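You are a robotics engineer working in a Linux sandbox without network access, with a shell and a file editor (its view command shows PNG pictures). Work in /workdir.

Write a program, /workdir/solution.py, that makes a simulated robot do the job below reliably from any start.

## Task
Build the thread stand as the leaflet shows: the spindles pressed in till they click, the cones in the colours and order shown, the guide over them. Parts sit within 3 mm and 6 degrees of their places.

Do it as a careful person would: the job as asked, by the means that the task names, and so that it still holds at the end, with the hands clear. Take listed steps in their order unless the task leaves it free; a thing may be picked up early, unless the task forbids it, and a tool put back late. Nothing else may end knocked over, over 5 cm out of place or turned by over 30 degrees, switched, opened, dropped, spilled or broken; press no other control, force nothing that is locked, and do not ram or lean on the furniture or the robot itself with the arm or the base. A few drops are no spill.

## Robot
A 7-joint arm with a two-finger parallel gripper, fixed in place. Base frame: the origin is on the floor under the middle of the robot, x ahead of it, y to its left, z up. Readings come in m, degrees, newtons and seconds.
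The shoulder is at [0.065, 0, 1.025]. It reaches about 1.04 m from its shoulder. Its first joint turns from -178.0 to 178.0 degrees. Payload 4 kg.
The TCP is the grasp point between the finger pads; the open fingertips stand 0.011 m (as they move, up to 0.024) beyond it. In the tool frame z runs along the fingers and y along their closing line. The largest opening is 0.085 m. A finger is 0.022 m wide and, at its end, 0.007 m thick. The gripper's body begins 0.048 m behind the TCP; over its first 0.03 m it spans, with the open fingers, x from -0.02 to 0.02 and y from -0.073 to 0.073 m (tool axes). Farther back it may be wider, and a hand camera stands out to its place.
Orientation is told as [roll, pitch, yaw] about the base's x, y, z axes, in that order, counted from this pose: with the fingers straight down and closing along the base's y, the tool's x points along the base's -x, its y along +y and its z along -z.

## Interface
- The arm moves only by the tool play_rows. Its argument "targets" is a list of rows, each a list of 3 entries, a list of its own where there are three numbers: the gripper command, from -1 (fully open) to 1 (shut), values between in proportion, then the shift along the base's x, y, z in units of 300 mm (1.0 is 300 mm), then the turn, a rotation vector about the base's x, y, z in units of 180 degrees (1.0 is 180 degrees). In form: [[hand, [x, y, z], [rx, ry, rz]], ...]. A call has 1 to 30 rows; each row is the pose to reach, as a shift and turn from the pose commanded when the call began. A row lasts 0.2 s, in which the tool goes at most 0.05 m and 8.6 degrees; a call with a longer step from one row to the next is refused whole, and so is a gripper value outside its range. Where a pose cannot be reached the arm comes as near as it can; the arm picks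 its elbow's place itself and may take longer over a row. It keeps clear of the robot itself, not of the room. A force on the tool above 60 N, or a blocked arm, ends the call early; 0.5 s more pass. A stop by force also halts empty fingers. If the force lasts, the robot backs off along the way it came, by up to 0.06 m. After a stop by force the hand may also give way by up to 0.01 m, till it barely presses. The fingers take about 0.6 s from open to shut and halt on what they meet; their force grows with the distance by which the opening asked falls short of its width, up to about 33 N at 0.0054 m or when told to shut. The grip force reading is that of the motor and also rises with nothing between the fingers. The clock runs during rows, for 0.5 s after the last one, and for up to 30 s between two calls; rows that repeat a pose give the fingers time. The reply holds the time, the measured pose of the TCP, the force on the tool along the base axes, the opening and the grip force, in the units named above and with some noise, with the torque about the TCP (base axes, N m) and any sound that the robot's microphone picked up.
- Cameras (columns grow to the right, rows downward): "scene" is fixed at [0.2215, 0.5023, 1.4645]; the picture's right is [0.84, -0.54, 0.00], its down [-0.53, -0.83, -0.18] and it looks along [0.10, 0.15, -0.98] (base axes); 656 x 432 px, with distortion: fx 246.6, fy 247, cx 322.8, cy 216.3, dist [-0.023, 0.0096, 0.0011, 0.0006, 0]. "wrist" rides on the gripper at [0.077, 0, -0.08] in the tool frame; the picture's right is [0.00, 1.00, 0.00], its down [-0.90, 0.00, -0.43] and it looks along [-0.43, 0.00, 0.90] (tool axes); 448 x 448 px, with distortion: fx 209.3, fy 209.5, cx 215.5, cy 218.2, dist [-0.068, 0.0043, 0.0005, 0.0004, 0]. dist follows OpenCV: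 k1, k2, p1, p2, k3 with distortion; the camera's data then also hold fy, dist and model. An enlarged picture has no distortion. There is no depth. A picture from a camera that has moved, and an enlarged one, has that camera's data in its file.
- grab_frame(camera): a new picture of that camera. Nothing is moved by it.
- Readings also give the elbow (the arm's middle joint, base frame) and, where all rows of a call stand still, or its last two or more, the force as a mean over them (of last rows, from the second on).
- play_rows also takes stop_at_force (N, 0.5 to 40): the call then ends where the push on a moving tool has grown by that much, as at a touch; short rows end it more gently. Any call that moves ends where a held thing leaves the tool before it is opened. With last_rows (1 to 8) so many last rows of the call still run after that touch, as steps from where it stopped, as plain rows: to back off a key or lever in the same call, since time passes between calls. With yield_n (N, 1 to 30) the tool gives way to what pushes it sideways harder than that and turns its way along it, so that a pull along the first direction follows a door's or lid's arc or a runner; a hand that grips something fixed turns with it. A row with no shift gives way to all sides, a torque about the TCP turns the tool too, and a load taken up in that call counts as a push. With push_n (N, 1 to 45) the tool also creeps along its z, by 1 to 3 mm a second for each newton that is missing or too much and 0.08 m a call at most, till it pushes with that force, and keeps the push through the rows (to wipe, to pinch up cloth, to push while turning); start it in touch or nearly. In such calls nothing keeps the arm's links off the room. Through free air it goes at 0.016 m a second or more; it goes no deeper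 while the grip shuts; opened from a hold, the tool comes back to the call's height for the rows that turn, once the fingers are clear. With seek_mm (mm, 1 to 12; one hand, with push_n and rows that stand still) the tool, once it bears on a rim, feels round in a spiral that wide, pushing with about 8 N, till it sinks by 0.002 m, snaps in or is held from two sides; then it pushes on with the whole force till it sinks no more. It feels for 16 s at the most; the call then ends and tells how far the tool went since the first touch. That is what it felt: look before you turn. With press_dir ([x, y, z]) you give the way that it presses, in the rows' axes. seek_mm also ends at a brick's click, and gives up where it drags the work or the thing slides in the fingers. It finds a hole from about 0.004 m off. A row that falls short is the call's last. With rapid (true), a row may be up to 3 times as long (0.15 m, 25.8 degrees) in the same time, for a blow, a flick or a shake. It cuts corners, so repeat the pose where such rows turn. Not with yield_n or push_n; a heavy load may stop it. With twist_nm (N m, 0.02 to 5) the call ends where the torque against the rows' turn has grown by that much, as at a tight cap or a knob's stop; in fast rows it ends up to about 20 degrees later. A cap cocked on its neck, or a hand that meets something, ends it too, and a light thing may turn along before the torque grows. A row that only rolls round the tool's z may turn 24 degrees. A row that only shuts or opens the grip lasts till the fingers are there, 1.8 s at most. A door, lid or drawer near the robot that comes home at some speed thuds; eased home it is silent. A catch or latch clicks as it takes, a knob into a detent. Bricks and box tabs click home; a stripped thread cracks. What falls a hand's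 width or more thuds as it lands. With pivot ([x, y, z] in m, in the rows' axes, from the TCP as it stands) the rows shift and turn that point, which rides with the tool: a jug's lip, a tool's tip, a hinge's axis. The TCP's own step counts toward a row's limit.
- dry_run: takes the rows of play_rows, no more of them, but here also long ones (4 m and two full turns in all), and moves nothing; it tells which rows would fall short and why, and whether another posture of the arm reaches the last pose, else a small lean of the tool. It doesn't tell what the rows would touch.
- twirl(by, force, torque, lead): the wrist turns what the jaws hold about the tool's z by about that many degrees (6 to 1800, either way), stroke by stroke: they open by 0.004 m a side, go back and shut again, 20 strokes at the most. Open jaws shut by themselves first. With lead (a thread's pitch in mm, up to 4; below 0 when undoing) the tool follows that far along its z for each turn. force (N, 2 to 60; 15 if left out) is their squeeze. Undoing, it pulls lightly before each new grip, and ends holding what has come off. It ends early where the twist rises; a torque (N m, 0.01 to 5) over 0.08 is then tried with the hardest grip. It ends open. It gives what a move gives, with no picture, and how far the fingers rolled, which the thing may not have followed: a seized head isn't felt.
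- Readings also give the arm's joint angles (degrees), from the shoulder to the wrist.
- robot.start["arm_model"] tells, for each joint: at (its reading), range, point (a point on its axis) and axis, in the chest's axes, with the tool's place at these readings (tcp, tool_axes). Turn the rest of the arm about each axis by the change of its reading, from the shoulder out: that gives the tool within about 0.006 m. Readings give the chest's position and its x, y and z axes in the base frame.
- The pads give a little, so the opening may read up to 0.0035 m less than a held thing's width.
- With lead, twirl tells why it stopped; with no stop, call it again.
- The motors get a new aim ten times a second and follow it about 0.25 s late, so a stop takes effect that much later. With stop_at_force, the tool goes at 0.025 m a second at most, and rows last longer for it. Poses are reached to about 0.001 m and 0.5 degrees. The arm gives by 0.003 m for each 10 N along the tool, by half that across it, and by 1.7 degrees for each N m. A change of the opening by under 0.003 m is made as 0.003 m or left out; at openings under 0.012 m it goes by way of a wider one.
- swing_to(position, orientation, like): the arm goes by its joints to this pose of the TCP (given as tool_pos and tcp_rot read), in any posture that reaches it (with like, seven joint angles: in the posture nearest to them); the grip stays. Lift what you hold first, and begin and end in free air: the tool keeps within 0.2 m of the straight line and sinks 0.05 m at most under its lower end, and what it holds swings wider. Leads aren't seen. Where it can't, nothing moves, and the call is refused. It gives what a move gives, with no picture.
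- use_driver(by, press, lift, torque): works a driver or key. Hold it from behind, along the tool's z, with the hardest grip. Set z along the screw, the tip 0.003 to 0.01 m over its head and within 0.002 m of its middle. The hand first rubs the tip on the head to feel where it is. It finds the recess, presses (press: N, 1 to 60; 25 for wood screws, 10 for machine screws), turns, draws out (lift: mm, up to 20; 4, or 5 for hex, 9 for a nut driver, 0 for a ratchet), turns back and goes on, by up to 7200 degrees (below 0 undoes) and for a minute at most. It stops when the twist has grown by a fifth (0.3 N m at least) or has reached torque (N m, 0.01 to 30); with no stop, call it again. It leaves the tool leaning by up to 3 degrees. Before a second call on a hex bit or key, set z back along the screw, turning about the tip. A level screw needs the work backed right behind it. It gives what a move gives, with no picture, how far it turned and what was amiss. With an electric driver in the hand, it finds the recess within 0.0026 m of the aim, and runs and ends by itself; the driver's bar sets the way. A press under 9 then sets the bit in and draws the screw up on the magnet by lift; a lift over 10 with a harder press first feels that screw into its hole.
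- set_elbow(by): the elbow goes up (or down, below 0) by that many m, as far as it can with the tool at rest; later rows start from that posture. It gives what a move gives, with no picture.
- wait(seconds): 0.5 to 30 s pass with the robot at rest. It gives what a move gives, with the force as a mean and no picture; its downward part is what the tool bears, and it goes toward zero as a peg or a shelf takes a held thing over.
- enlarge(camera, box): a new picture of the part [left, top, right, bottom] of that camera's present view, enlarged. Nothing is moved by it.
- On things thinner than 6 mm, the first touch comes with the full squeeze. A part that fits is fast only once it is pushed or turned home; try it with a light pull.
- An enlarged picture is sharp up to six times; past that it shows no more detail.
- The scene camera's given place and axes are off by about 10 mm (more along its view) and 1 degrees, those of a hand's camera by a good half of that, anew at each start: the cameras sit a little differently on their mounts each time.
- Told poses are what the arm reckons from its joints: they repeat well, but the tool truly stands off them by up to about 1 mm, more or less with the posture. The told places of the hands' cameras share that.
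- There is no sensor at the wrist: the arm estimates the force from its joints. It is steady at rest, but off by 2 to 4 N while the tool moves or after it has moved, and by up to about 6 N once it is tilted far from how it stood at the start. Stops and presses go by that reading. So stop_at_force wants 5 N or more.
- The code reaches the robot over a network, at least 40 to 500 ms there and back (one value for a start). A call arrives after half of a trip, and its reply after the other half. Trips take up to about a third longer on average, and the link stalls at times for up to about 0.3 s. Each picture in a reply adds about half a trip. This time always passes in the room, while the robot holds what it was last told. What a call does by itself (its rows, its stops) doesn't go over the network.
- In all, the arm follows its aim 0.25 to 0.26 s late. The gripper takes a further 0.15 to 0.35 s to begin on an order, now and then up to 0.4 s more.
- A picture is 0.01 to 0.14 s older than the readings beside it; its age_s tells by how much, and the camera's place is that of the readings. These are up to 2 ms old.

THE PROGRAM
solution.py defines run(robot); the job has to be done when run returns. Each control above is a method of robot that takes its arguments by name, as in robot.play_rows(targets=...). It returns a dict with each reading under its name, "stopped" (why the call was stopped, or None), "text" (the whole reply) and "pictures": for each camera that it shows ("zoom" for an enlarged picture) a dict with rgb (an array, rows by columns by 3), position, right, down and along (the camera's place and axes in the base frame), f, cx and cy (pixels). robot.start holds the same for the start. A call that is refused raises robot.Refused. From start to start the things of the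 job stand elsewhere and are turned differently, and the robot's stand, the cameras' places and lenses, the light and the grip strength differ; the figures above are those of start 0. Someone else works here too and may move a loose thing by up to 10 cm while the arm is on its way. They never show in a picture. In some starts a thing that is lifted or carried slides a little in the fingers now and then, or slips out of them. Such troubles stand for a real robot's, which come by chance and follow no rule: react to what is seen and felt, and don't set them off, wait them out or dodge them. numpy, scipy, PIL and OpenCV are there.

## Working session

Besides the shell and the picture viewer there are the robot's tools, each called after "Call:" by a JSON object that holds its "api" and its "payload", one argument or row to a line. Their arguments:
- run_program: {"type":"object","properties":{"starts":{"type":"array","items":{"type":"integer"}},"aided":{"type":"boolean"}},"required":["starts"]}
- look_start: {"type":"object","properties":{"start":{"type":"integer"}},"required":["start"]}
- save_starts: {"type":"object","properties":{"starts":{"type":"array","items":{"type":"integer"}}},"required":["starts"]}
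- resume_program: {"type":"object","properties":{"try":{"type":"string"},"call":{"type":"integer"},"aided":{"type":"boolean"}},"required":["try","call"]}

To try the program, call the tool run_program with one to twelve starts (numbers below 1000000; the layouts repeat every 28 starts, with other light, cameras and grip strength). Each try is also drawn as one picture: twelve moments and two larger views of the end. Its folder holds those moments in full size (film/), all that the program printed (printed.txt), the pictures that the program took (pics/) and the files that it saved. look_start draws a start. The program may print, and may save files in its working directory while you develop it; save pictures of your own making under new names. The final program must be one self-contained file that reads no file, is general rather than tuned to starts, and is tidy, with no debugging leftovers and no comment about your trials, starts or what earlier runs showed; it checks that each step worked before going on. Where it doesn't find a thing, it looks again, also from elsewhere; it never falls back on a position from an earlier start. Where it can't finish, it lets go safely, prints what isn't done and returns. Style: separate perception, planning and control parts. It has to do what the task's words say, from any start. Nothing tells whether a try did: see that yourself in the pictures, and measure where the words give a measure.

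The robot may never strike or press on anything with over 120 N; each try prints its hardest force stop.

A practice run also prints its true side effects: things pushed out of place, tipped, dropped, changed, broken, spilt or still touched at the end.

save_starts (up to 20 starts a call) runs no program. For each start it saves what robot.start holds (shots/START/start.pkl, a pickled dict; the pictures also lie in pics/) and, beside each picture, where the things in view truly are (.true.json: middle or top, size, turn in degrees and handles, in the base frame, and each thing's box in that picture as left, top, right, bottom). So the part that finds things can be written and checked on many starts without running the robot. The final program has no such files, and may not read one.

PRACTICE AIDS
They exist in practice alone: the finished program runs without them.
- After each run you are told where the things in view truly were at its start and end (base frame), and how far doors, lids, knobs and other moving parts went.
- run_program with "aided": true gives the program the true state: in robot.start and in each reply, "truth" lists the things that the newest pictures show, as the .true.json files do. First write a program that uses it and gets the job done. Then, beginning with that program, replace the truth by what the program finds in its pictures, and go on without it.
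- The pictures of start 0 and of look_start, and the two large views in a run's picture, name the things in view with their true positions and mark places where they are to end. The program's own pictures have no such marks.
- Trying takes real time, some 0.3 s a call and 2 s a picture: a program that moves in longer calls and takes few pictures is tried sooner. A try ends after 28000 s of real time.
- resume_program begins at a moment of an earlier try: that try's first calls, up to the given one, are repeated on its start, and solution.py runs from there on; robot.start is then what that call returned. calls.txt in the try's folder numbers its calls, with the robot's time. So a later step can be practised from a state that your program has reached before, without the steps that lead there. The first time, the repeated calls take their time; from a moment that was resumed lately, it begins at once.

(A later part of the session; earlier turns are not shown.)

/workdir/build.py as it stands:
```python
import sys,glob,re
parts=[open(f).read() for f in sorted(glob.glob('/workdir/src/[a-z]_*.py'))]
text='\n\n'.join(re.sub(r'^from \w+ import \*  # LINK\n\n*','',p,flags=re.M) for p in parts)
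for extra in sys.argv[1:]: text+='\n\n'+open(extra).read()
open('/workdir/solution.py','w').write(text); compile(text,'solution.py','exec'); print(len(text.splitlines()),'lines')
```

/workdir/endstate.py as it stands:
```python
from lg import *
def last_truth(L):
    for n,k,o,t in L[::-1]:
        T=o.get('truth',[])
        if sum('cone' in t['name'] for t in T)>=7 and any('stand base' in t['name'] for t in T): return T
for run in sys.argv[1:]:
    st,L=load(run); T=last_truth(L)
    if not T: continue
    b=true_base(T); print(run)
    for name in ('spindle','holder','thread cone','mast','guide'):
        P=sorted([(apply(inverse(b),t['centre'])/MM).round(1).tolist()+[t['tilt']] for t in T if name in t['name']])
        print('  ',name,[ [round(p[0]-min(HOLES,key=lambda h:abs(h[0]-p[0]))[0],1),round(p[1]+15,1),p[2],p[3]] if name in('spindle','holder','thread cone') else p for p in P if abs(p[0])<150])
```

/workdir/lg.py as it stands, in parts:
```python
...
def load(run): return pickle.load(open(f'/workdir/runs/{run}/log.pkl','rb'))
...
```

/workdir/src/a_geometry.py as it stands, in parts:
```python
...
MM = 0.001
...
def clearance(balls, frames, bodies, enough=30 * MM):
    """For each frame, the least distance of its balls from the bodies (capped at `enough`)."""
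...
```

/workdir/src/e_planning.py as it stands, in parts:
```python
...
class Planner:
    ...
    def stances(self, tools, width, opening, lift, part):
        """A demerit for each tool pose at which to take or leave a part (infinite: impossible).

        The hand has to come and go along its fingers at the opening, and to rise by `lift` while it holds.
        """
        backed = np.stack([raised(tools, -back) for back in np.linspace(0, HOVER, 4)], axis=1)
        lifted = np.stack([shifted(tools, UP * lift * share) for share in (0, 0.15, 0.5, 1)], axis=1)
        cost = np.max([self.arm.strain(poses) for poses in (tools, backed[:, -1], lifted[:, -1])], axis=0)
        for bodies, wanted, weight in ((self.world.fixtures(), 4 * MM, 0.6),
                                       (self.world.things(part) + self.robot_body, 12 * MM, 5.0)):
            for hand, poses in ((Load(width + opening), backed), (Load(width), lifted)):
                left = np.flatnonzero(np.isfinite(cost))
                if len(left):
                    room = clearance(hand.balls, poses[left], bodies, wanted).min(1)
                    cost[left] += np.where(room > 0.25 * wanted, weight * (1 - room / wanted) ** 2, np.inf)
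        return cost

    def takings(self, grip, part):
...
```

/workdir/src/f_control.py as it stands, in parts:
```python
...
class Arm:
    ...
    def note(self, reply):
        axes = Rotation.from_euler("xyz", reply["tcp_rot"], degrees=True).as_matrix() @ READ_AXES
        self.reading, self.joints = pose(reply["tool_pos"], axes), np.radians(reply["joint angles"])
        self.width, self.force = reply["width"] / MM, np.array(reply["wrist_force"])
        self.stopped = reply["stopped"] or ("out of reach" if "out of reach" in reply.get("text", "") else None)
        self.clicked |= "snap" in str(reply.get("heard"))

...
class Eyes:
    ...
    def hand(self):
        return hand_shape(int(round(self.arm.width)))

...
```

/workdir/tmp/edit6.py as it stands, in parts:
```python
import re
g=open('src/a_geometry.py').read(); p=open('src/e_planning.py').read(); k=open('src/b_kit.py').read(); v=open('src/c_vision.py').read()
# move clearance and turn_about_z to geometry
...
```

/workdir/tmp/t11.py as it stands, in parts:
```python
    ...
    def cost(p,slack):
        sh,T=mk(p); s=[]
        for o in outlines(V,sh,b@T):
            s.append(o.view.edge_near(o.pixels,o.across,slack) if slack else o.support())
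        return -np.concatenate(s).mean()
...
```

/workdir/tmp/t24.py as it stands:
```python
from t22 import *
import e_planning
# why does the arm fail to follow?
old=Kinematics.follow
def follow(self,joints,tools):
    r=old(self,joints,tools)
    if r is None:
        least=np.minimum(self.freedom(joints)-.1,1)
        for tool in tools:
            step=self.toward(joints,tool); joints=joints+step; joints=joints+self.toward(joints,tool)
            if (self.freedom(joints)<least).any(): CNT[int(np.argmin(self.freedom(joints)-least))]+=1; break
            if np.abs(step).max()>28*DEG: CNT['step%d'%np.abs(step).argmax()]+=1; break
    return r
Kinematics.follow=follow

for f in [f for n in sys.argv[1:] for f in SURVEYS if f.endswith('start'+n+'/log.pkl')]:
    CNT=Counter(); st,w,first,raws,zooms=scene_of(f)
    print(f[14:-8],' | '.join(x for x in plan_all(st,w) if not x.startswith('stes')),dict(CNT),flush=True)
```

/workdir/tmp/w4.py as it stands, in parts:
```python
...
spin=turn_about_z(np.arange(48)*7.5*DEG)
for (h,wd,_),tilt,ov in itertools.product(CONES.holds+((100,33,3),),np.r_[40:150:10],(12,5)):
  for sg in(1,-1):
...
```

```bash
cd /workdir && sed -i 's/CONES.holds+((100,33,3),),np.r_\[40:150:10\],(12,5))/((90,39,0),(98,37,0),(106,36,0),(114,25,0)),np.r_[30:150:10],(10,5))/' tmp/w4.py && (./py tmp/w4.py 0 > tmp/o1.txt; ./py tmp/w4.py 9 >> tmp/o1.txt) & cd /workdir; sleep 1; ./py tmp/w4.py 6 > tmp/o2.txt;  ./py tmp/w4.py 27 >> tmp/o2.txt; wait; for f in tmp/o1.txt tmp/o2.txt; do grep -v '^$' $f | awk 'NR%15<=7 && NR%15>0' ; done
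```

```text
[-254.62  157.08    9.36] [ 0.14  0.98 -0.15]
[-282.36  151.72   11.3 ] [-0.1   0.99 -0.11]
[  7.2   6.2   7.3  12.2   0.9  90.  140.    5.    7.    0.   43.7  -0.1   0.7  -0.7   0. ]
[  7.2   6.2  16.6   9.3   1.1  90.  140.    5.   25.   -9.   43.7  -0.1   0.7  -0.7   0. ]
[  6.3   5.3   8.   16.9   1.1  98.  140.    5.    7.    0.   43.7  -0.1   0.7  -0.7   0. ]
[  6.3   5.3  16.4  14.2   1.3  98.  140.    5.   25.   -9.   43.7  -0.1   0.7  -0.7   0. ]
[  5.5   4.5   8.   21.    1.4 106.  140.    5.    7.    0.   43.7  -0.1   0.7  -0.7   0. ]
[  2.7   1.7   7.8  16.9   1.2  98.  140.   10.    7.    0.   43.7  -0.1   0.7  -0.7   0. ]
[-291.01  151.07   11.8 ] [-0.02  1.   -0.09]
[  2.9   2.6   2.9  13.9   1.5  98.  140.    5.   25.   -9.   46.8  -0.2   0.7  -0.7  -0.3]
[  2.6   3.2   2.6   9.5   1.3  90.  140.    5.   25.   -9.   46.8  -0.2   0.7  -0.7  -0.3]
[  0.8  -0.2   3.2   9.9   1.4  90.  140.   10.   25.   -9.   46.8  -0.2   0.7  -0.7  -0.3]
[ -0.3   0.7  -0.3  11.8   1.1  90.  140.    5.    7.    0.   46.8  -0.2   0.7  -0.7  -0.3]
[ -1.    0.2  -1.   16.1   1.3  98.  140.    5.    7.    0.   46.8  -0.2   0.7  -0.7  -0.3]
[ -1.1  -0.7  -1.1  17.2   1.1  98.  140.    5.   25.   -9.   48.9  -0.3   0.7  -0.7  -0.4]
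[-263.67  142.02   11.77] [ 0.05  0.99 -0.11]
[  4.4   3.4   6.6   4.9   1.2  90.  140.    5.    7.    0.   44.3   0.1   0.7  -0.7   0.1]
[  4.2   3.2   4.6   4.6   0.9  90.  140.   10.   25.   -9.   43.8   0.    0.7  -0.7   0. ]
[  4.2   6.8   4.2   6.1   0.8  90.  140.    5.   25.   -9.   43.8   0.    0.7  -0.7   0. ]
[  4.    5.9   4.    9.1   1.   98.  140.    5.   25.   -9.   43.8   0.    0.7  -0.7   0. ]
[  3.6   2.6   4.1   7.1   1.4  98.  140.    5.    7.    0.   44.3   0.1   0.7  -0.7   0.1]
[  3.1   2.2  11.    3.1   1.5  90.  140.    5.   25.   -9.   44.3   0.1   0.7  -0.7   0.1]Traceback (most recent call last):
  File "/workdir/tmp/w4.py", line 23, in <module>
    fx=c(w.fixtures()); lf=c([(LEAFLET,w.leaflet)]); ot=c(w.things(red)[1:])
  File "/workdir/tmp/w4.py", line 22, in <lambda>
    c=lambda B:np.minimum(clearance(Load(wd+op).balls,backed,B).min(1),clearance(Load(wd).balls,lifted,B).min(1))/MM
                          ~~~~~~~~~^^^^^^^^^^^^^^^^^^^^^^^^^^^^
  File "/workdir/src/a_geometry.py", line 220, in clearance
    low, high, reach = flat.min(0), flat.max(0), enough + balls[:, 3].max()
                       ~~~~~~~~^^^
    return umr_minimum(a, axis, None, out, keepdims, initial, where)
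ValueError: zero-size array to reduction operation minimum which has no identity
```

```bash
cd /workdir && python3 - <<'EOF'
def sub(path, old, new):
    s=open(path).read()
    assert s.count(old)==1, (path, old[:60], s.count(old))
    open(path,'w').write(s.replace(old,new))
sub('src/e_planning.py','''                    room = clearance(hand.balls, poses[left], bodies, wanted).min(1)
                    cost[left] += np.where(room > 0.25 * wanted, weight * (1 - room / wanted) ** 2, np.inf)
''','''                    room = clearance(hand.balls, poses[left], bodies, wanted).min(1)
                    tight = (1 - room / wanted) ** 2 + 10 * np.maximum(0.25 - room / wanted, 0)
                    cost[left] += np.where(room > 0.5 * MM, weight * tight, np.inf)
''')
EOF
(timeout 570 ./py tmp/t24.py 0 6 > tmp/o1.txt 2>&1 &) ; timeout 570 ./py tmp/t24.py 9 27 > tmp/o2.txt 2>&1; sleep 25; cut -c1-14,170-520 tmp/o1.txt tmp/o2.txt
```

```text
012_start0 blaK) c20.9 47/41 o25 41s | redc c3.1 29/68 n2HUB 4s | whim c4.6 26/64 o25 4s | teag c2.4 20/20 1s {7: 104, 'step0': 10, 'step4': 16, 6: 1}
012_start6 blaK) c15.8 45/43 o25 n19 43s | redc c2.6 39/58 n1 2s | whim c4.3 26/64 o25 5s | teag(PARK) c3.8 0/1 n1 6s | teag c2.4 41/20 1s {7: 58, 3: 95, 5: 3, 'step0': 4, 'step6': 2}
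013_start9 blac10.4 42/41 o25 n2 42s | redc c3.8 29/68 n2 3s | whim c4.4 26/64 o25 5s | teag c2.7 20/20 1s {3: 11, 7: 40, 5: 9, 'step6': 26, 'step4': 16}
013_start27 bl(PARK) c12.7 26/25 o25 48s | redc c3.1 39/58 n1 2s | team(PARK) c4.6 1/1 63s | whim c4.3 26/64 o25 5s | teag c3.6 35/14 n1 1s {7: 35, 'step0': 10, 'step4': 2, 5: 10}
```

```bash
cd /workdir && python3 build.py harness.py && python3 -c "import ast;ast.parse(open('solution.py').read())" && rm -rf tmp/src_018 && cp -r src tmp/src_018
```

```text
2164 lines
```

Call:
{"api": "run_program", "payload": {
  "starts": [0,6,14,27],
  "aided": true
}}

```text
start 0: the program ran to its end; ended at 1199 s after 426 calls; force stops 0; side effects: none; picture: runs/018_start0/film.png
truly, at the start (base frame, m): cone holder middle [0.295, 0.337, 0.77], turned 129.0 degrees; white thread cone middle [-0.003, 0.714, 0.805], turned 73.0 degrees; cone holder middle [0.404, 0.177, 0.766], turned 115.0 degrees; red thread cone middle [0.219, 0.862, 0.761], turned -59.0 degrees; cone holder middle [0.389, 0.372, 0.77], turned -45.0 degrees; yellow thread cone middle [-0.07, 0.632, 0.805], turned 146.0 degrees; cone holder middle [0.451, 0.31, 0.77], turned -45.0 degrees; blue thread cone middle [0.115, 0.705, 0.805], turned -19.0 degrees; mast middle [0.222, 0.505, 0.764], turned -132.0 degrees; thread guide middle [0.169, 0.452, 0.77], turned -45.0 degrees; spindle middle [0.437, 0.458, 0.805], turned -45.0 degrees; spindle middle [0.467, 0.428, 0.805], turned -45.0 degrees; spindle middle [0.498, 0.398, 0.805], turned -45.0 degrees; spindle middle [0.528, 0.367, 0.805], turned -45.0 degrees; green thread cone middle [0.065, 0.766, 0.805], turned -45.0 degrees; thread stand job board middle [0.232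, 0.515, 0.758], turned -45.0 degrees
truly, at the end (base frame, m): cone holder middle [0.303, 0.534, 0.788], turned 173.0 degrees; white thread cone middle [0.197, 0.637, 0.827], turned 73.0 degrees; cone holder middle [0.25, 0.586, 0.788], turned 74.0 degrees; red thread cone middle [0.035, 0.609, 0.805], turned 114.0 degrees; cone holder middle [0.197, 0.638, 0.788], turned -15.0 degrees; yellow thread cone middle [0.302, 0.533, 0.827], turned 146.0 degrees; cone holder middle [0.355, 0.482, 0.788], turned -46.0 degrees; blue thread cone middle [0.355, 0.481, 0.827], turned -27.0 degrees; mast middle [0.312, 0.595, 0.888], turned 135.0 degrees; thread guide middle [0.292, 0.575, 1.001], turned -45.0 degrees; spindle middle [0.355, 0.481, 0.81], turned -45.0 degrees; spindle middle [0.302, 0.533, 0.81], turned -45.0 degrees; spindle middle [0.25, 0.586, 0.81], turned -45.0 degrees; spindle middle [0.198, 0.638, 0.81], turned -52.0 degrees; thread stand job board middle [0.232, 0.515, 0.758], turned -45.0 degrees; thread stand base middle [0.287, 0.57, 0.773], turned -45.0 degrees
Setback: the steel spindle didn't find its way in
Setback: there is no way to take the cone
Setback: the part slipped out of the fingers
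Setback: the red cone isn't in its seat
Not in place: red cone.
calls 426 real 4637 sim 1198.4

start 6: the program ran to its end; ended at 731 s after 308 calls; force stops 0; side effects: none; picture: runs/018_start6/film.png
truly, at the start (base frame, m): cone holder middle [0.365, 0.322, 0.77], turned -176.0 degrees; white thread cone middle [0.021, 0.639, 0.805], turned -147.0 degrees; cone holder middle [0.463, 0.181, 0.768], turned -22.0 degrees; red thread cone middle [0.259, 0.883, 0.761], turned -44.0 degrees; cone holder middle [0.459, 0.372, 0.77], turned -45.0 degrees; yellow thread cone middle [0.09, 0.6, 0.805], turned -45.0 degrees; cone holder middle [0.542, 0.308, 0.77], turned 169.0 degrees; blue thread cone middle [0.162, 0.693, 0.805], turned -128.0 degrees; mast middle [0.293, 0.505, 0.764], turned -132.0 degrees; thread guide middle [0.223, 0.441, 0.757], turned 136.0 degrees; spindle middle [0.508, 0.458, 0.805], turned -45.0 degrees; spindle middle [0.538, 0.428, 0.805], turned -45.0 degrees; spindle middle [0.568, 0.398, 0.805], turned -45.0 degrees; spindle middle [0.599, 0.367, 0.805], turned -45.0 degrees; thread stand job board middle [0.302, 0.515, 0.758], turned -45.0 degrees; thread stand base middle [0.358, 0.57, 0.773], turned -45.0 degrees
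truly, at the end (base frame, m): cone holder middle [0.321, 0.586, 0.788], turned -107.0 degrees; white thread cone middle [0.269, 0.637, 0.827], turned -147.0 degrees; cone holder middle [0.373, 0.533, 0.788], turned -66.0 degrees; red thread cone middle [0.32, 0.585, 0.827], turned -81.0 degrees; cone holder middle [0.425, 0.481, 0.788], turned -37.0 degrees; yellow thread cone middle [0.374, 0.532, 0.827], turned -45.0 degrees; cone holder middle [0.269, 0.639, 0.788], turned 177.0 degrees; blue thread cone middle [0.426, 0.48, 0.827], turned -130.0 degrees; mast middle [0.383, 0.595, 0.888], turned 135.0 degrees; thread guide middle [0.363, 0.575, 1.001], turned -45.0 degrees; spindle middle [0.373, 0.533, 0.81], turned -45.0 degrees; spindle middle [0.321, 0.586, 0.81], turned -45.0 degrees; spindle middle [0.268, 0.638, 0.81], turned -45.0 degrees; thread stand job board middle [0.302, 0.515, 0.758], turned -45.0 degrees; thread stand base middle [0.358, 0.57, 0.773], turned -45.0 degrees; thread stand leaflet middle [0.484, 0.696, 0.873], turned -45.0 degrees
The thread stand is built.
calls 308 real 2758 sim 731.1

start 14: the program ran to its end; ended at 540 s after 272 calls; force stops 0; side effects: none; picture: runs/018_start14/film.png
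truly, at the start (base frame, m): cone holder middle [0.325, 0.238, 0.77], turned -25.0 degrees; white thread cone middle [-0.055, 0.692, 0.805], turned 4.0 degrees; cone holder middle [0.373, 0.149, 0.766], turned -16.0 degrees; red thread cone middle [0.104, 0.767, 0.805], turned 167.0 degrees; cone holder middle [0.353, 0.337, 0.77], turned -45.0 degrees; yellow thread cone middle [-0.076, 0.571, 0.805], turned -14.0 degrees; cone holder middle [0.416, 0.275, 0.77], turned -45.0 degrees; blue thread cone middle [0.015, 0.601, 0.805], turned -45.0 degrees; mast middle [0.186, 0.47, 0.764], turned -130.0 degrees; thread guide middle [0.161, 0.381, 0.768], turned -44.0 degrees; spindle middle [0.401, 0.423, 0.805], turned -45.0 degrees; spindle middle [0.432, 0.393, 0.805], turned -45.0 degrees; spindle middle [0.462, 0.362, 0.805], turned -45.0 degrees; spindle middle [0.493, 0.332, 0.805], turned -45.0 degrees; green thread cone middle [0.03, 0.73, 0.805], turned -45.0 degrees; thread stand job board middle [0.196, 0.479, 0.758], turned -45.0 degrees
truly, at the end (base frame, m): cone holder middle [0.267, 0.499, 0.788], turned -100.0 degrees; white thread cone middle [0.162, 0.603, 0.827], turned 7.0 degrees; cone holder middle [0.215, 0.551, 0.788], turned -76.0 degrees; red thread cone middle [0.214, 0.55, 0.827], turned -160.0 degrees; cone holder middle [0.163, 0.603, 0.788], turned -13.0 degrees; yellow thread cone middle [0.267, 0.498, 0.827], turned -15.0 degrees; cone holder middle [0.32, 0.446, 0.788], turned -41.0 degrees; blue thread cone middle [0.32, 0.445, 0.827], turned -39.0 degrees; mast middle [0.277, 0.56, 0.888], turned 135.0 degrees; thread guide middle [0.257, 0.54, 1.001], turned -45.0 degrees; spindle middle [0.267, 0.498, 0.81], turned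 -45.0 degrees; spindle middle [0.215, 0.55, 0.81], turned -45.0 degrees; spindle middle [0.162, 0.603, 0.81], turned -45.0 degrees; thread stand base middle [0.252, 0.535, 0.773], turned -45.0 degrees; thread stand job board middle [0.196, 0.48, 0.758], turned -45.0 degrees; thread stand leaflet middle [0.391, 0.649, 0.873], turned -44.0 degrees
The thread stand is built.
calls 272 real 2042 sim 540.1

start 27: the program ran to its end; ended at 964 s after 383 calls; force stops 0; side effects: none; picture: runs/018_start27/film.png
truly, at the start (base frame, m): cone holder middle [0.32, 0.26, 0.77], turned -38.0 degrees; white thread cone middle [0.001, 0.692, 0.805], turned -33.0 degrees; cone holder middle [0.416, 0.204, 0.77], turned -45.0 degrees; red thread cone middle [0.237, 0.822, 0.761], turned -68.0 degrees; cone holder middle [0.406, 0.318, 0.77], turned -80.0 degrees; yellow thread cone middle [0.049, 0.522, 0.805], turned -128.0 degrees; cone holder middle [0.523, 0.256, 0.77], turned 0.0 degrees; blue thread cone middle [0.096, 0.615, 0.805], turned -149.0 degrees; mast middle [0.257, 0.47, 0.764], turned -133.0 degrees; thread guide middle [0.224, 0.417, 0.757], turned 133.0 degrees; spindle middle [0.472, 0.423, 0.805], turned -45.0 degrees; spindle middle [0.503, 0.392, 0.805], turned -45.0 degrees; spindle middle [0.533, 0.362, 0.805], turned -45.0 degrees; spindle middle [0.564, 0.332, 0.805], turned -45.0 degrees; thread stand job board middle [0.267, 0.479, 0.758], turned -45.0 degrees; thread stand base middle [0.322, 0.535, 0.773], turned -45.0 degrees
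truly, at the end (base frame, m): cone holder middle [0.338, 0.498, 0.788], turned 40.0 degrees; white thread cone middle [0.232, 0.603, 0.827], turned -33.0 degrees; cone holder middle [0.286, 0.55, 0.788], turned 8.0 degrees; red thread cone middle [0.288, 0.548, 0.827], turned 117.0 degrees; cone holder middle [0.234, 0.603, 0.788], turned -81.0 degrees; yellow thread cone middle [0.337, 0.497, 0.827], turned -138.0 degrees; cone holder middle [0.39, 0.446, 0.788], turned 7.0 degrees; blue thread cone middle [0.39, 0.446, 0.827], turned -157.0 degrees; mast middle [0.347, 0.56, 0.888], turned 135.0 degrees; thread guide middle [0.327, 0.54, 1.001], turned -45.0 degrees; spindle middle [0.338, 0.498, 0.81], turned -45.0 degrees; spindle middle [0.286, 0.55, 0.81], turned -45.0 degrees; spindle middle [0.233, 0.603, 0.81], turned -45.0 degrees; thread stand job board middle [0.267, 0.479, 0.758], turned -45.0 degrees; thread stand base middle [0.322, 0.535, 0.773], turned -45.0 degrees; thread stand leaflet middle [0.456, 0.66, 0.873], turned -45.0 degrees
Setback: there is no free way for the arm
Setback: the arm was held up (out of reach)
Setback: the arm was held up (out of reach)
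Setback: the arm was held up (out of reach)
Setback: the arm was held up (out of reach)
Setback: the arm was held up (out of reach)
Setback: the arm was held up (out of reach)
Setback: the arm was held up (out of reach)
Setback: the arm was held up (out of reach)
The thread stand is built.
calls 383 real 3430 sim 963.6
```

```bash
cd /workdir; ./py endstate.py 018_start0 018_start6 018_start14 018_start27; cut -c1-170 runs/018_start0/notes.txt | grep -v "track_base\|locate_in_hand\|locate_gripped\|locate_mouth\|relocate\|measure_load [0-2]\|heard\|deliver done\|take width" | awk 'NR>2' | grep -n "" | sed -n '1,14p;48,140p' | cut -d: -f2-
```

```text
018_start0
   spindle [[0.0, 0.2, 60.0, 0], [-0.5, 0.2, 60.0, 0], [-0.2, -0.6, 60.0, 0], [0.0, 0.2, 60.0, 0]]
   holder [[-0.7, -0.6, 38.0, 0], [-0.5, 0.2, 38.0, 0], [-0.2, 0.9, 38.0, 0], [-0.7, 0.9, 38.0, 0]]
   thread cone [[0.0, -1.3, 77.0, 0], [-0.2, -0.6, 77.0, 0], [0.0, 0.2, 77.0, 0]]
   mast [[-0.0, 35.4, 138.0, 179]]
   guide [[0.0, 7.1, 251.0, 4]]
018_start6
   spindle [[-0.7, -0.6, 60.0, 0], [-0.5, 0.2, 60.0, 0], [-0.2, -0.6, 60.0, 0], [-0.7, -0.6, 60.0, 0]]
   holder [[-0.7, 0.9, 38.0, 0], [-0.5, 0.2, 38.0, 0], [-0.2, -0.6, 38.0, 0], [-0.7, -0.6, 38.0, 0]]
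   thread cone [[0.7, -0.6, 77.0, 0], [-0.5, -1.3, 77.0, 0], [1.2, -0.6, 77.0, 0], [0.7, -0.6, 77.0, 0]]
   mast [[-0.0, 35.4, 138.0, 1]]
   guide [[0.0, 7.1, 251.0, 4]]
018_start14
   spindle [[-0.7, -0.6, 60.0, 0], [0.2, -0.6, 60.0, 0], [-0.2, -0.6, 60.0, 0], [-0.7, -0.6, 60.0, 0]]
   holder [[0.0, 0.2, 38.0, 0], [-0.5, 0.2, 38.0, 0], [-0.9, 0.2, 38.0, 0], [0.0, 0.2, 38.0, 0]]
   thread cone [[-0.7, -0.6, 77.0, 0], [-0.5, -1.3, 77.0, 0], [-0.2, -0.6, 77.0, 0], [0.7, -0.6, 77.0, 0]]
   mast [[0.0, 35.4, 138.0, 179]]
   guide [[0.0, 7.1, 251.0, 4]]
018_start27
   spindle [[0.0, 0.2, 60.0, 0], [0.9, 0.2, 60.0, 0], [0.5, 0.2, 60.0, 0], [0.0, 0.2, 60.0, 0]]
   holder [[0.7, 0.9, 38.0, 0], [0.9, 0.2, 38.0, 0], [0.5, 0.2, 38.0, 0], [0.0, 0.2, 38.0, 0]]
   thread cone [[-0.7, -0.6, 77.0, 0], [3.8, 0.2, 77.0, 0], [0.5, -1.3, 77.0, 0], [0.0, 0.2, 77.0, 0]]
   mast [[-0.0, 35.4, 138.0, 179]]
   guide [[0.0, 7.1, 251.0, 4]]
  13   find_leaflet leaflet 0.95 d[-24.1 -12.8 0.6 0.0 0.0 1.1]
  13 survey base [287.8 571.2 750.0 -0.0 0.0 -45.0] mount [1.2 2.7 -7.3 -0.2 0.6 0.0] order ['white', 'red', 'yellow', 'blue'] stes[314.8 27.3 0.2 0.0 0.0 -0.0] stes[185.
  13 plan steel spindle c0.1 o20 take[317.5 24.6 110.0 -62.4 -150.7 -9.9] leave[-108.3 -17.7 114.9 -62.4 -150.7 -9.9] 
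  16   vanished spindle 0.38 d[0.5 1.2 -0.0 -0.0 0.4 0.0]
  31 lower off [0.3 0.2 1.7 0.2 0.1 0.1] F [-0.3 -1.5  1.9]  stopped in row 8: th
  32 insert off [-0.3 -0.1 0.7 0.2 0.0 0.1] F [ 1.7 -0.6  0.8] CLICK
  34   is_seated spindle 0.52 d[-0.4 0.2 -0.1 0.1 0.0 -0.0]
  34 plan steel spindle c0.1 o20 take[274.5 25.4 109.3 -62.2 -150.7 -9.8] leave[-34.3 -17.7 114.9 -62.4 -150.7 -9.9] 
  37   vanished spindle 0.42 d[-0.3 -0.6 0.2 0.2 0.3 -0.0]
  52 lower off [-0.3 0.3 1.0 0.1 -0.0 0.2] F [-0.3 -0.8  1.8]  stopped in row 8: th
  53 insert off [-0.2 -0.0 -0.0 0.4 -0.1 0.2] F [ 0.  -3.6  2.1] CLICK
  55   is_seated spindle 0.66 d[-0.3 0.0 0.0 -0.2 -0.3 0.0]
  55 plan steel spindle c0.1 o20 take[231.1 25.2 108.8 -62.2 -150.7 -9.8] leave[38.9 -18.3 114.9 -82.0 -142.0 -13.0] 
  58   vanished spindle 0.38 d[-0.3 0.3 -0.0 -0.0 0.3 0.0]
 212 insert off [0.1 0.3 -0.5 -0.1 0.0 -0.0] F [-0.2  0.   2.9] 
 214   is_seated cone 0.91 d[-1.5 2.6 0.1 1.2 0.4 0.0]
 214 plan yellow cone c0.1 o20 take[-292.0 -210.5 91.8 -41.4 -154.9 -7.1] leave[40.5 -16.7 112.7 -41.5 -154.9 -7.2] 
 224 lower off [-0.4 0.1 0.8 0.2 0.0 0.0] F [1.  0.1 1.1]  stopped in row 12: t
 224 insert off [-0.4 0.1 0.8 0.2 0.0 0.0] F [1.  0.1 1.1] 
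 226   is_seated cone 0.97 d[0.0 -0.2 0.4 0.1 0.0 -0.0]
 226 plan SETBACK there is no way to take the cone
 230   is_seated cone 0.56 d[-5.4 2.4 -3.5 -1.2 -1.7 -0.0]
 230 search whim[-119.5 -91.8 15.5 69.5 69.7 69.1] teag[0.4 -141.9 6.8 -0.1 0.2 -0.0] grec[-295.2 -17.8 0.6 -0.0 0.2 41.6] redc[-261.0 109.8 20.8 9.1 135.6 110.7] missing
 230 plan red cone c29.6 o25 take[-264.9 121.0 33.7 -114.8 -87.3 -24.1] leave[-195.9 -161.6 40.4 -8.9 -137.8 17.3] PARK
 237   stopped stopped in row 30: the held thing left the tool; the commanded pose is now the measured one
 237 deliver SETBACK the part slipped out of the fingers
 242   is_seated cone 0.41 d[-0.7 -4.6 -2.2 0.6 -1.3 0.0]
 242 search whim[-119.5 -91.8 15.5 69.5 69.7 69.1] teag[0.4 -141.9 6.8 -0.1 0.2 -0.0] grec[-295.2 -17.8 0.6 -0.0 0.2 41.6] missing []
 242 plan white mast c4.8 o25 take[-49.3 -100.7 31.4 -0.2 160.4 -0.1] leave[16.3 38.4 187.9 -0.0 -110.0 -0.0] 
 253 measure_load 6.0 w12.0
 258 measure_load 3.2 w12.0
 260 lower off [1.3 -0.6 3.3 0.2 0.3 -0.1] F [ 1.6 -0.7  2.3]  stopped in row 8: th
 261 insert off [1.4 -0.8 3.2 0.5 0.3 -0.2] F [ 0.9 -1.8  1.8] 
 263   is_seated mast 0.84 d[0.1 0.4 1.4 -0.0 0.4 -1.5]
 263 plan teal guide c2.5 o20 take[0.1 -145.1 36.3 -116.4 -116.3 -20.3] leave[1.5 34.7 268.9 -118.1 -114.9 -20.6] 
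 281 lower off [0.3 0.6 -1.5 0.2 -0.0 -0.2] F [-1.   0.1  2.3]  stopped in row 8: th
 281 insert off [0.3 0.6 -1.5 0.2 -0.0 -0.2] F [-1.   0.1  2.3] 
 283   is_seated guide 0.80 d[-0.4 -5.2 -1.5 2.3 -0.0 0.1]
 287   is_seated cone 0.80 d[1.1 -1.5 -0.7 -0.3 0.0 -0.0]
 287   is_seated cone 0.21 d[6.0 -2.4 -2.9 -0.9 3.4 -0.0]
 287 inspect SETBACK the red cone isn't in its seat
 291   is_seated cone 0.28 d[-1.3 0.6 0.4 -3.9 -3.3 0.0]
 291 search grec[-295.4 -17.2 -0.4 -0.0 0.2 41.5] redc[-173.3 -130.4 26.8 76.4 -70.3 -62.7] missing []
 291 plan red cone c7.3 o20 take[-252.2 -137.0 28.3 7.5 -178.3 0.2] leave[263.1 -107.0 29.9 -126.8 -126.7 -0.8] PARK
 302 lower off [0.5 0.3 -2.8 0.1 0.2 0.1] F [-0.1 -0.9  2.5]  stopped in row 8: th
 304 plan red cone c6.2 o20 take[263.2 -102.3 27.6 116.8 118.1 -19.6] leave[-203.9 -48.2 82.2 -65.7 -85.4 -52.9] PARK
 314 lower off [0.5 0.4 2.3 0.3 -0.2 -0.2] F [ 1.2 -4.7  1.2]  stopped in row 8: th
 316 plan red cone c3.6 o20 take[-205.9 -40.3 90.9 -99.5 -129.3 -17.3] leave[-205.6 -41.7 89.9 -99.3 -129.4 -17.3] PARK
 326 lower off [0.4 0.6 1.6 0.0 0.1 0.2] F [ 0.8 -0.5  2.3]  stopped in row 8: th
 328 plan red cone c3.6 o20 take[-205.9 -41.6 92.2 -99.0 -129.6 -17.2] leave[-205.6 -41.7 89.9 -99.3 -129.5 -17.3] PARK
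 338 lower off [-0.3 0.2 1.2 -0.1 -0.0 -0.1] F [ 0.1 -0.3  1.4]  stopped in row 8: th
 340 plan red cone c3.6 o20 take[-206.0 -41.8 91.7 -99.4 -129.4 -17.3] leave[-205.6 -41.7 89.9 -99.3 -129.5 -17.2] PARK
 348 measure_load 3.0 w40.8
 350 lower off [0.8 0.1 1.2 0.1 -0.2 -0.2] F [-0.4 -0.2  2.3]  stopped in row 8: th
 352 plan red cone c3.6 o20 take[-205.0 -41.1 91.8 -99.5 -129.3 -17.3] leave[-205.6 -41.7 89.9 -99.3 -129.5 -17.3] PARK
 362 lower off [-0.1 -0.2 1.7 -0.1 -0.1 -0.3] F [-1.4  0.1  0.8]  stopped in row 8: th
 364 plan red cone c3.6 o20 take[-205.3 -42.4 92.1 -99.6 -129.3 -17.3] leave[-205.6 -41.6 89.9 -99.3 -129.5 -17.2] PARK
 374 lower off [0.0 -0.4 1.3 -0.1 -0.1 0.0] F [ 0.6 -0.3  2.3]  stopped in row 8: th
 376 plan red cone c3.6 o20 take[-204.6 -42.3 91.4 -99.3 -129.6 -17.2] leave[-205.4 -41.6 90.0 -99.3 -129.5 -17.2] PARK
 386 lower off [-0.2 0.5 1.1 0.1 -0.1 -0.1] F [0.3 0.2 2.4]  stopped in row 8: th
 388 plan red cone c3.6 o20 take[-205.3 -41.5 92.1 -99.4 -129.5 -17.3] leave[-204.8 -41.5 90.1 -99.3 -129.6 -17.2] PARK
 398 lower off [-0.5 -0.2 0.7 -0.1 0.1 0.0] F [ 0.  -1.8  1.8]  stopped in row 8: th
 400 plan red cone c3.8 o20 take[-204.1 -42.3 91.0 -99.2 -129.7 -17.2] leave[-202.2 -138.8 90.4 -80.9 -140.5 -14.0] PARK
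 410 lower off [-0.1 -0.3 -0.4 -0.2 -0.0 -0.1] F [ 0.  -0.9  2.1]  stopped in row 8: th
 412 plan red cone c4.1 o20 take[-198.6 -135.5 90.9 -61.6 -148.9 -10.6] leave[-196.6 -157.0 91.4 -61.5 -149.0 -10.6] PARK
 422 lower off [-0.2 -0.8 -1.7 -0.2 -0.0 0.2] F [ 0.2 -0.9  2.5]  stopped in row 8: th
 426 repose [ 48.  30. -46.  63.  21.  95. -15.]
```

```bash
cd /workdir && cut -c1-150 runs/018_start0/notes.txt | grep -B14 -A14 "insert SETBACK"; ./py lg.py 018_start0 231 238 60
```

```text
  73 insert off [-0.2 -0.3 0.4 -0.0 -0.2 0.2] F [0.9 0.5 3.5] CLICK
  75   is_seated spindle 0.70 d[-0.7 -0.5 -0.1 -0.4 0.3 0.0]
  75 deliver done
  75 plan steel spindle c0.0 o20 take[186.7 24.0 109.4 -100.3 -130.9 -15.7] leave[112.0 -18.7 114.9 -100.4 -130.9 -15.9] 
  78   relocate spindle 0.78 d[-0.0 0.4 0.4 0.3 -0.5 0.0]
  82   locate_gripped spindle 0.64 d[0.7 -0.7 0.0 0.2 -1.4 0.1]
  83 take width 8.0
  86   locate_in_hand spindle 0.66 d[0.0 -0.1 -0.2 0.1 1.5 0.0]
  86 measure_load 2.9 w8.0
  86   track_base base 0.88 d[-0.3 0.0 -0.1 0.0 -0.0 -0.0]
  91   locate_in_hand spindle 0.70 d[0.0 -0.0 -0.1 -0.0 1.5 0.0]
  91 measure_load 0.1 w8.0
  91   track_base base 0.92 d[0.1 0.1 0.1 0.0 0.0 0.1]
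  93 lower off [0.7 0.3 11.6 0.0 0.1 0.2] F [ 0.6 -1.5  1.3]  stopped in row 7: th
  94 insert SETBACK the steel spindle didn't find its way in
  94 deliver SETBACK the steel spindle didn't find its way in
  98   locate_in_hand spindle 0.68 d[0.0 -0.0 -0.5 -0.0 1.4 0.0]
  98 measure_load 0.5 w8.0
  98   track_base base 0.88 d[0.1 0.1 0.2 0.0 -0.0 -0.1]
 103   locate_in_hand spindle 0.70 d[-0.0 0.0 -0.4 -0.1 1.4 -0.0]
 103 measure_load 0.1 w8.0
 103   track_base base 0.91 d[-0.0 -0.2 0.0 0.0 0.0 0.1]
 105 lower off [0.1 -0.3 0.8 0.1 0.0 0.1] F [ 0.4 -1.3  1. ]  stopped in row 8: th
 106   heard snap F [-1.5, -0.7, 2.5]
 106 insert off [0.1 -0.2 -0.5 0.4 -0.2 0.1] F [-1.5 -0.7  2.5] CLICK
 108   is_seated spindle 0.81 d[0.1 0.7 0.1 0.0 0.0 0.0]
 108 deliver done
 108 plan black cone holder c0.5 o20 take[305.2 -72.4 31.6 -58.4 -135.6 -17.7] leave[115.4 -19.6 49.5 -56.5 -136.3 -17.1] 
 111   relocate cone holder 0.90 d[-0.6 0.2 -0.4 -0.0 -0.0 -0.0]
231 play_ t503.0 r1810 7 [ -31.2   66.4 -133.9]  p [158.2 808.5 836.8] e [-0.4 -0.5  0.1] [-0.1  0.2 -0. ] F [ 1. -1.  2.] w79.2  
232 grab_frame r1813
233 play_ t507.4 r1824 5 [ 21.9  31.3 -56.6] {'stop_at_force': 7} p [181.5 839.6 779.9] e [ 1.  -0.7 -0.3] [-0.2  0.1  0.1] F [-0. -2.  2.] w79.2  
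234 play_ t509.4 r1832 2 [0. 0. 0.]  p [181.3 840.  780.1] e [ 0.8 -0.3 -0.1] [-0.2  0.1  0.1] F [-0. -2.  1.] w52.8  
235 grab_frame r1833
236 play_ t512.6 r1846 4 [ 0.  0. 45.] {'stop_at_force': 14} p [180.3 839.4 825.4] e [-0.2 -0.9  0.2] [-0.3  0.2  0.1] F [ 1. -1. -1.] w52.8  
237 play_ t519.7 r1874 30 [-147.5 -244.8   70.5]  p [ 33.8 595.4 896.9] e [ 0.8 -0.1  1.2] [ 0.  -0.2 -0. ] F [0. 0. 0.] w0.0 thud stopped in row 30: the held thing left the tool; the command
238 wait t521.4 r1880 0  {'seconds': 1} p [ 33.7 595.4 896.9] e [-0.1  0.   0. ] [0. 0. 0.] F [-0. -0. -0.] w0.0  
```

```bash
cd /workdir && cut -c1-190 runs/018_start27/notes.txt | grep -v "track_base\|locate_in_hand\|locate_gripped\|locate_mouth\|relocate\|measure_load [0-2]\|heard\|deliver done\|take width\|vanished" | awk '$1>=205'
```

```text
 213 lower off [-0.2 0.1 -1.9 0.1 -0.0 0.0] F [1.  1.  2.8]  stopped in row 12: t
 213 insert off [-0.2 0.1 -1.9 0.1 -0.0 0.0] F [1.  1.  2.8] 
 215   is_seated cone 0.92 d[-1.1 0.2 -1.3 0.0 0.7 0.0]
 215 plan blue cone c0.1 o20 take[-215.6 -106.3 87.6 -70.9 -145.3 -12.6] leave[113.4 -17.7 111.5 -81.0 -140.4 -14.4] 
 225 lower off [-0.5 -0.0 -0.1 0.1 -0.0 -0.1] F [0.2 0.7 2.4]  stopped in row 12: t
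 225 insert off [-0.5 -0.0 -0.1 0.1 -0.0 -0.1] F [0.2 0.7 2.4] 
 227   is_seated cone 0.96 d[-0.4 -1.0 0.2 -0.3 0.2 -0.0]
 227 plan yellow cone c0.2 o20 take[-180.2 -204.0 88.7 -6.5 -159.9 -1.2] leave[40.0 -17.1 111.9 -41.5 -155.1 -7.4] 
 237 lower off [0.4 -0.3 1.0 0.0 0.2 0.0] F [ 0.3 -0.2  1.5]  stopped in row 12: t
 237 insert off [0.4 -0.3 1.0 0.0 0.2 0.0] F [ 0.3 -0.2  1.5] 
 239   is_seated cone 0.97 d[0.5 0.0 1.4 0.0 0.0 0.0]
 239 plan red cone c13.5 o25 take[-272.0 108.0 25.0 -118.4 -100.2 -7.8] leave[210.5 -159.1 34.0 162.8 6.6 30.3] PARK
 248 measure_load 8.5 w52.9
 250 lower off [0.0 0.2 1.5 -0.0 -0.2 -0.3] F [1.3 0.9 1. ]  stopped in row 8: th
 252 plan red cone c2.1 o20 take[279.8 -166.5 26.7 163.9 1.6 -74.2] leave[-37.4 -23.1 109.2 -98.8 -98.9 -44.1] 
 263 lower off [0.5 0.7 2.3 -0.2 -0.0 -0.2] F [-0.4  2.7  5. ]  stopped in row 12: t
 263 insert off [0.5 0.7 2.3 -0.2 -0.0 -0.2] F [-0.4  2.7  5. ] 
 265   is_seated cone 0.93 d[3.3 -0.0 0.7 -0.1 0.0 -0.0]
 265 plan teal guide c4.3 o20 take[13.4 -176.3 33.4 -128.9 -125.2 -0.0] leave[269.3 -140.2 32.8 68.3 165.1 -0.7] PARK
 278 lower off [0.2 0.3 3.0 -0.1 -0.1 -0.1] F [1.4 2.5 0.3]  stopped in row 7: th
 280 plan white mast c4.0 o25 take[-39.6 -101.8 32.4 0.2 154.1 0.0] leave[16.3 38.4 178.0 -0.0 -116.0 -0.0] 
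 298 lower off [0.3 1.0 2.2 0.0 0.1 0.1] F [0.9 1.9 5.4]  stopped in row 8: th
 298 insert off [0.3 1.0 2.2 0.0 0.1 0.1] F [0.9 1.9 5.4] 
 300   is_seated mast 0.81 d[-0.6 0.1 0.2 -0.0 -0.5 -0.7]
 300 plan teal guide c3.6 o20 take[263.5 -137.4 31.6 148.7 -62.2 44.7] leave[-2.5 35.6 268.1 -120.6 -119.2 -14.9] 
 320 lower off [-0.1 0.5 1.4 -0.1 -0.1 -0.0] F [ 1.  -0.1  4.8]  stopped in row 8: th
 320 insert off [-0.1 0.5 1.4 -0.1 -0.1 -0.0] F [ 1.  -0.1  4.8] 
 322   is_seated guide 0.77 d[-0.0 -4.9 0.2 2.4 0.1 -0.5]
 326 inspect SETBACK the arm was held up (out of reach)
 327 repose [ 42.  29. -45.  64.  20.  94. -15.]
 331 search grec[-294.4 -20.0 -1.5 0.0 -0.1 37.9] missing []
 333 inspect SETBACK the arm was held up (out of reach)
 334 repose [ 42.  29. -45.  64.  20.  94. -15.]
 338 search grec[-294.4 -20.0 -1.5 0.0 -0.1 37.9] missing []
 340 inspect SETBACK the arm was held up (out of reach)
 341 repose [ 43.  29. -44.  64.  20.  94. -15.]
 345 search grec[-294.4 -20.0 -1.5 0.0 -0.1 37.9] missing []
 347 inspect SETBACK the arm was held up (out of reach)
 348 repose [ 42.  29. -45.  64.  20.  94. -15.]
 352 search grec[-294.4 -20.0 -1.5 0.0 -0.1 37.9] missing []
 354 inspect SETBACK the arm was held up (out of reach)
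 355 repose [ 42.  29. -45.  64.  20.  94. -15.]
 359 search grec[-294.4 -20.0 -1.5 0.0 -0.1 37.9] missing []
 363 inspect SETBACK the arm was held up (out of reach)
 364 repose [ 42.  29. -45.  64.  20.  94. -15.]
 368 search grec[-294.4 -20.0 -1.5 0.0 -0.1 37.9] missing []
 370 inspect SETBACK the arm was held up (out of reach)
 371 repose [ 42.  29. -45.  64.  20.  94. -15.]
 375 search grec[-294.4 -20.0 -1.5 0.0 -0.1 37.9] missing []
 377 inspect SETBACK the arm was held up (out of reach)
 378 repose [ 42.  29. -45.  64.  20.  94. -14.]
 382 search grec[-294.4 -20.0 -1.5 0.0 -0.1 37.9] missing []
 383 repose [ 39.  31. -52.  64.  24.  95. -18.]
```

```bash
cd /workdir && ./py lg.py 018_start27 323 333 20; cat > tmp/w5.py <<'EOF'
from lg import *
st,L=load('018_start27')
for c in (323,325,332,339): print(c,np.round(L[c-1][2]['joint angles']),L[c-1][2]['text'][:420].replace('\n',' '))
st,L=load('018_start0')
for c in range(226,243):
    for t in L[c-1][2].get('truth',[]):
        if 'red' in t['name']: print(c,L[c-1][0],t['centre'],t['tilt'],t['yaw'])
EOF
./py tmp/w5.py; ./py lg.py 018_start0 92 94 100;  ./py lg.py 018_start0 104 106 100
```

```text
323 play_ t807.6 r3021 13 [-219.4 -151.8  -30.4]  p [ 116.7  397.  1054.8] e [-0.1 -0.3  0. ] [ 0.4  0.2 -0.2] F [1. 2. 3.] w85.1  
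324 grab_frame r3023
325 play_ t809.9 r3029 14 [192.7 -85.8  33.2]  p [ 124.9  393.4 1103.5] e [-184.6   81.9   15.6] [-19.5 -47.1  -2.7] F [-1.  3.  2.] w85.1  
326 play_ t811.4 r3035 4 [ -8.1   3.5 -35.9]  p [ 117.2  396.8 1067.3] e [-184.2   81.8   15.3] [-19.3 -46.8  -2.7] F [-2.  1.  5.] w85.1  
327 swing t815.6 r3047 0   p [ 252.   440.6 1110.9] e [-49.4 125.6  58.9] [-45.3   3.8  -2.5] F [ 1. -0.  1.] w85.1  
328 play_ t818.8 r3056 11 [-201.3  -84.   -99.3]  p [  50.1  356.7 1011.7] e [-0.6  0.1  0.1] [-0.   0.1 -0. ] F [-1.  1.  2.] w85.1  
329 grab_frame r3058
330 play_ t822.9 r3068 14 [ 43.9 -35.2  -0.2]  p [  93.9  321.9 1011.6] e [-0.6  0.5  0.2] [-0.2  0.2  0. ] F [-0.  0.  2.] w85.1  
331 grab_frame r3070
332 play_ t827.5 r3082 14 [23.2 75.4 43.5]  p [ 104.2  354.1 1040.6] e [-13.5 -42.6 -14.3] [  3.   30.  -13.3] F [1. 2. 2.] w85.1  
333 play_ t829.2 r3087 4 [ -6.3 -18.8  -5.9]  p [  98.   335.3 1035.4] e [-13.4 -42.6 -13.6] [  3.3  29.3 -13.9] F [-0.  1.  2.] w85.1  
323 [ 60.  25. -79. 121.  74.  90. -81.] time_s: 807.6 tool_pos: [0.1167, 0.397, 1.0548] tcp_rot: [46.1, 29.4, -80.4] wrist_force: [0.7, 2.4, 2.9] wrist_torque: [-0.3, 0.47, -0.21] width: 0.0851 grip_force: 0.1 joint angles: [59.6, 25.4, -78.8, 120.9, 73.8, 90.5, -80.6] elbow: [0.158, 0.146, 1.408] joints allow a turn about the tool's z of: [0.0, -260.0] chest position: [0.0001, -0.0, 1.0249] chest axes: [[1.0, 0.0, 0.0], [0.0, 1.0, 0.0], [0.0, 0.0, 1.0]]
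325 [ 45.  25. -95. 116.  72.  95. -72.] time_s: 809.9 tool_pos: [0.1249, 0.3934, 1.1035] tcp_rot: [44.1, 30.3, -81.1] wrist_force: [-1.0, 2.8, 2.2] wrist_torque: [-0.48, 0.19, -0.37] width: 0.0851 grip_force: 0.1 joint angles: [45.4, 25.2, -95.0, 116.2, 72.5, 94.7, -72.3] elbow: [0.1912, 0.1149, 1.4078] out of reach, approached as far as the arm can: row 5 (row 5: the arm would meet the robot's body; short by 0.013 m and 3.0 degrees) joints allow a turn ab
332 [ 82.  -4. -22. 120.  32.  51. -56.] time_s: 827.5 tool_pos: [0.1042, 0.3541, 1.0406] tcp_rot: [11.8, 29.3, -111.0] wrist_force: [1.3, 1.7, 1.6] wrist_torque: [-0.35, 0.08, -0.05] width: 0.0851 grip_force: 0.1 joint angles: [81.8, -4.4, -21.8, 120.3, 32.4, 50.8, -55.9] elbow: [0.0611, -0.0349, 1.4442] out of reach, approached as far as the arm can: row 8 (row 8: the arm would meet the robot's body; short by 0.011 m and 8.0 degrees) joints allow a turn a
339 [ 51.  -8. -45. 122.  27.  46. -51.] time_s: 846.4 tool_pos: [0.1177, 0.3428, 1.038] tcp_rot: [10.3, 30.4, -115.0] wrist_force: [1.8, 0.9, 2.6] wrist_torque: [-0.28, 0.27, -0.06] width: 0.0851 grip_force: 0.1 joint angles: [51.4, -8.0, -45.2, 122.1, 26.8, 46.2, -50.9] elbow: [0.0261, -0.0541, 1.4409] out of reach, approached as far as the arm can: row 9 (row 9: the arm would meet the robot's body; short by 0.012 m and 7.0 degrees) joints allow a turn ab
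226 grab_frame [0.219, 0.862, 0.761] 97 -59.0
227 play_rows [0.219, 0.862, 0.761] 97 -59.0
228 grab_frame [0.219, 0.862, 0.761] 97 -59.0
229 play_rows [0.219, 0.862, 0.761] 97 -59.0
230 grab_frame [0.219, 0.862, 0.761] 97 -59.0
231 play_rows [0.219, 0.862, 0.761] 97 -59.0
232 grab_frame [0.219, 0.862, 0.761] 97 -59.0
233 play_rows [0.219, 0.862, 0.761] 97 -59.0
234 play_rows [0.217, 0.866, 0.762] 97 -62.0
235 grab_frame [0.217, 0.866, 0.762] 97 -62.0
236 play_rows [0.216, 0.866, 0.807] 97 -62.0
237 play_rows [0.032, 0.636, 0.772] 97 -125.0
238 wait [0.031, 0.635, 0.771] 97 -125.0
239 play_rows [0.031, 0.635, 0.771] 97 -125.0
240 grab_frame [0.031, 0.635, 0.771] 97 -125.0
241 play_rows [0.031, 0.635, 0.771] 97 -125.0
242 grab_frame [0.031, 0.635, 0.771] 97 -125.0
92 play_ t183.1 r600 3 [ 17.1 -10.6 -22. ]  p [353.9 478.8 883.1] e [-0.  -0.1 -0.7] [0.1 0.2 0. ] F [ 1. -1. -0.] w8.0  
93 play_ t185.3 r607 8 [  0.2  -0.  -34.9] {'stop_at_force': 7} p [354.4 479.2 876.1] e [ 0.3  0.3 27.2] [0.1 0.2 0. ] F [ 1. -2.  1.] w8.0  stopped in row 7: the force on the tool changed by as much as was asked; the commanded pose now lies
94 play_ t186.7 r612 3 [ 0.  0. 19.]  p [354.2 479.5 895.3] e [-0.2  0.3  0.2] [ 0.  -0.  -0.1] F [ 0. -0. -0.] w8.0  
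104 play_ t197.4 r652 3 [ 16.8 -10.7 -22. ]  p [353.5 478.7 883.8] e [-0.5 -0.1 -0. ] [ 0.3 -0.1 -0.1] F [-1. -0.  1.] w8.0  
105 play_ t200.1 r664 8 [  0.1  -0.5 -35. ] {'stop_at_force': 7} p [353.7 478.5 865.8] e [-0.4  0.2 16.9] [ 0.1 -0.1 -0.1] F [ 0. -1.  1.] w8.0  stopped in row 8: the force on the tool changed by as much as was asked; the commanded pose now lies
106 play_ t202.3 r674 8 [  0.    0.  -26.8] {'stop_at_force': 16} p [353.7 478.6 864.5] e [ 0.   0.1 25.5] [ 0.2 -0.2 -0. ] F [-2. -1.  2.] w8.0 snap stopped in row 7: the force on the tool changed by as much as was asked; the commanded pose now lies
```

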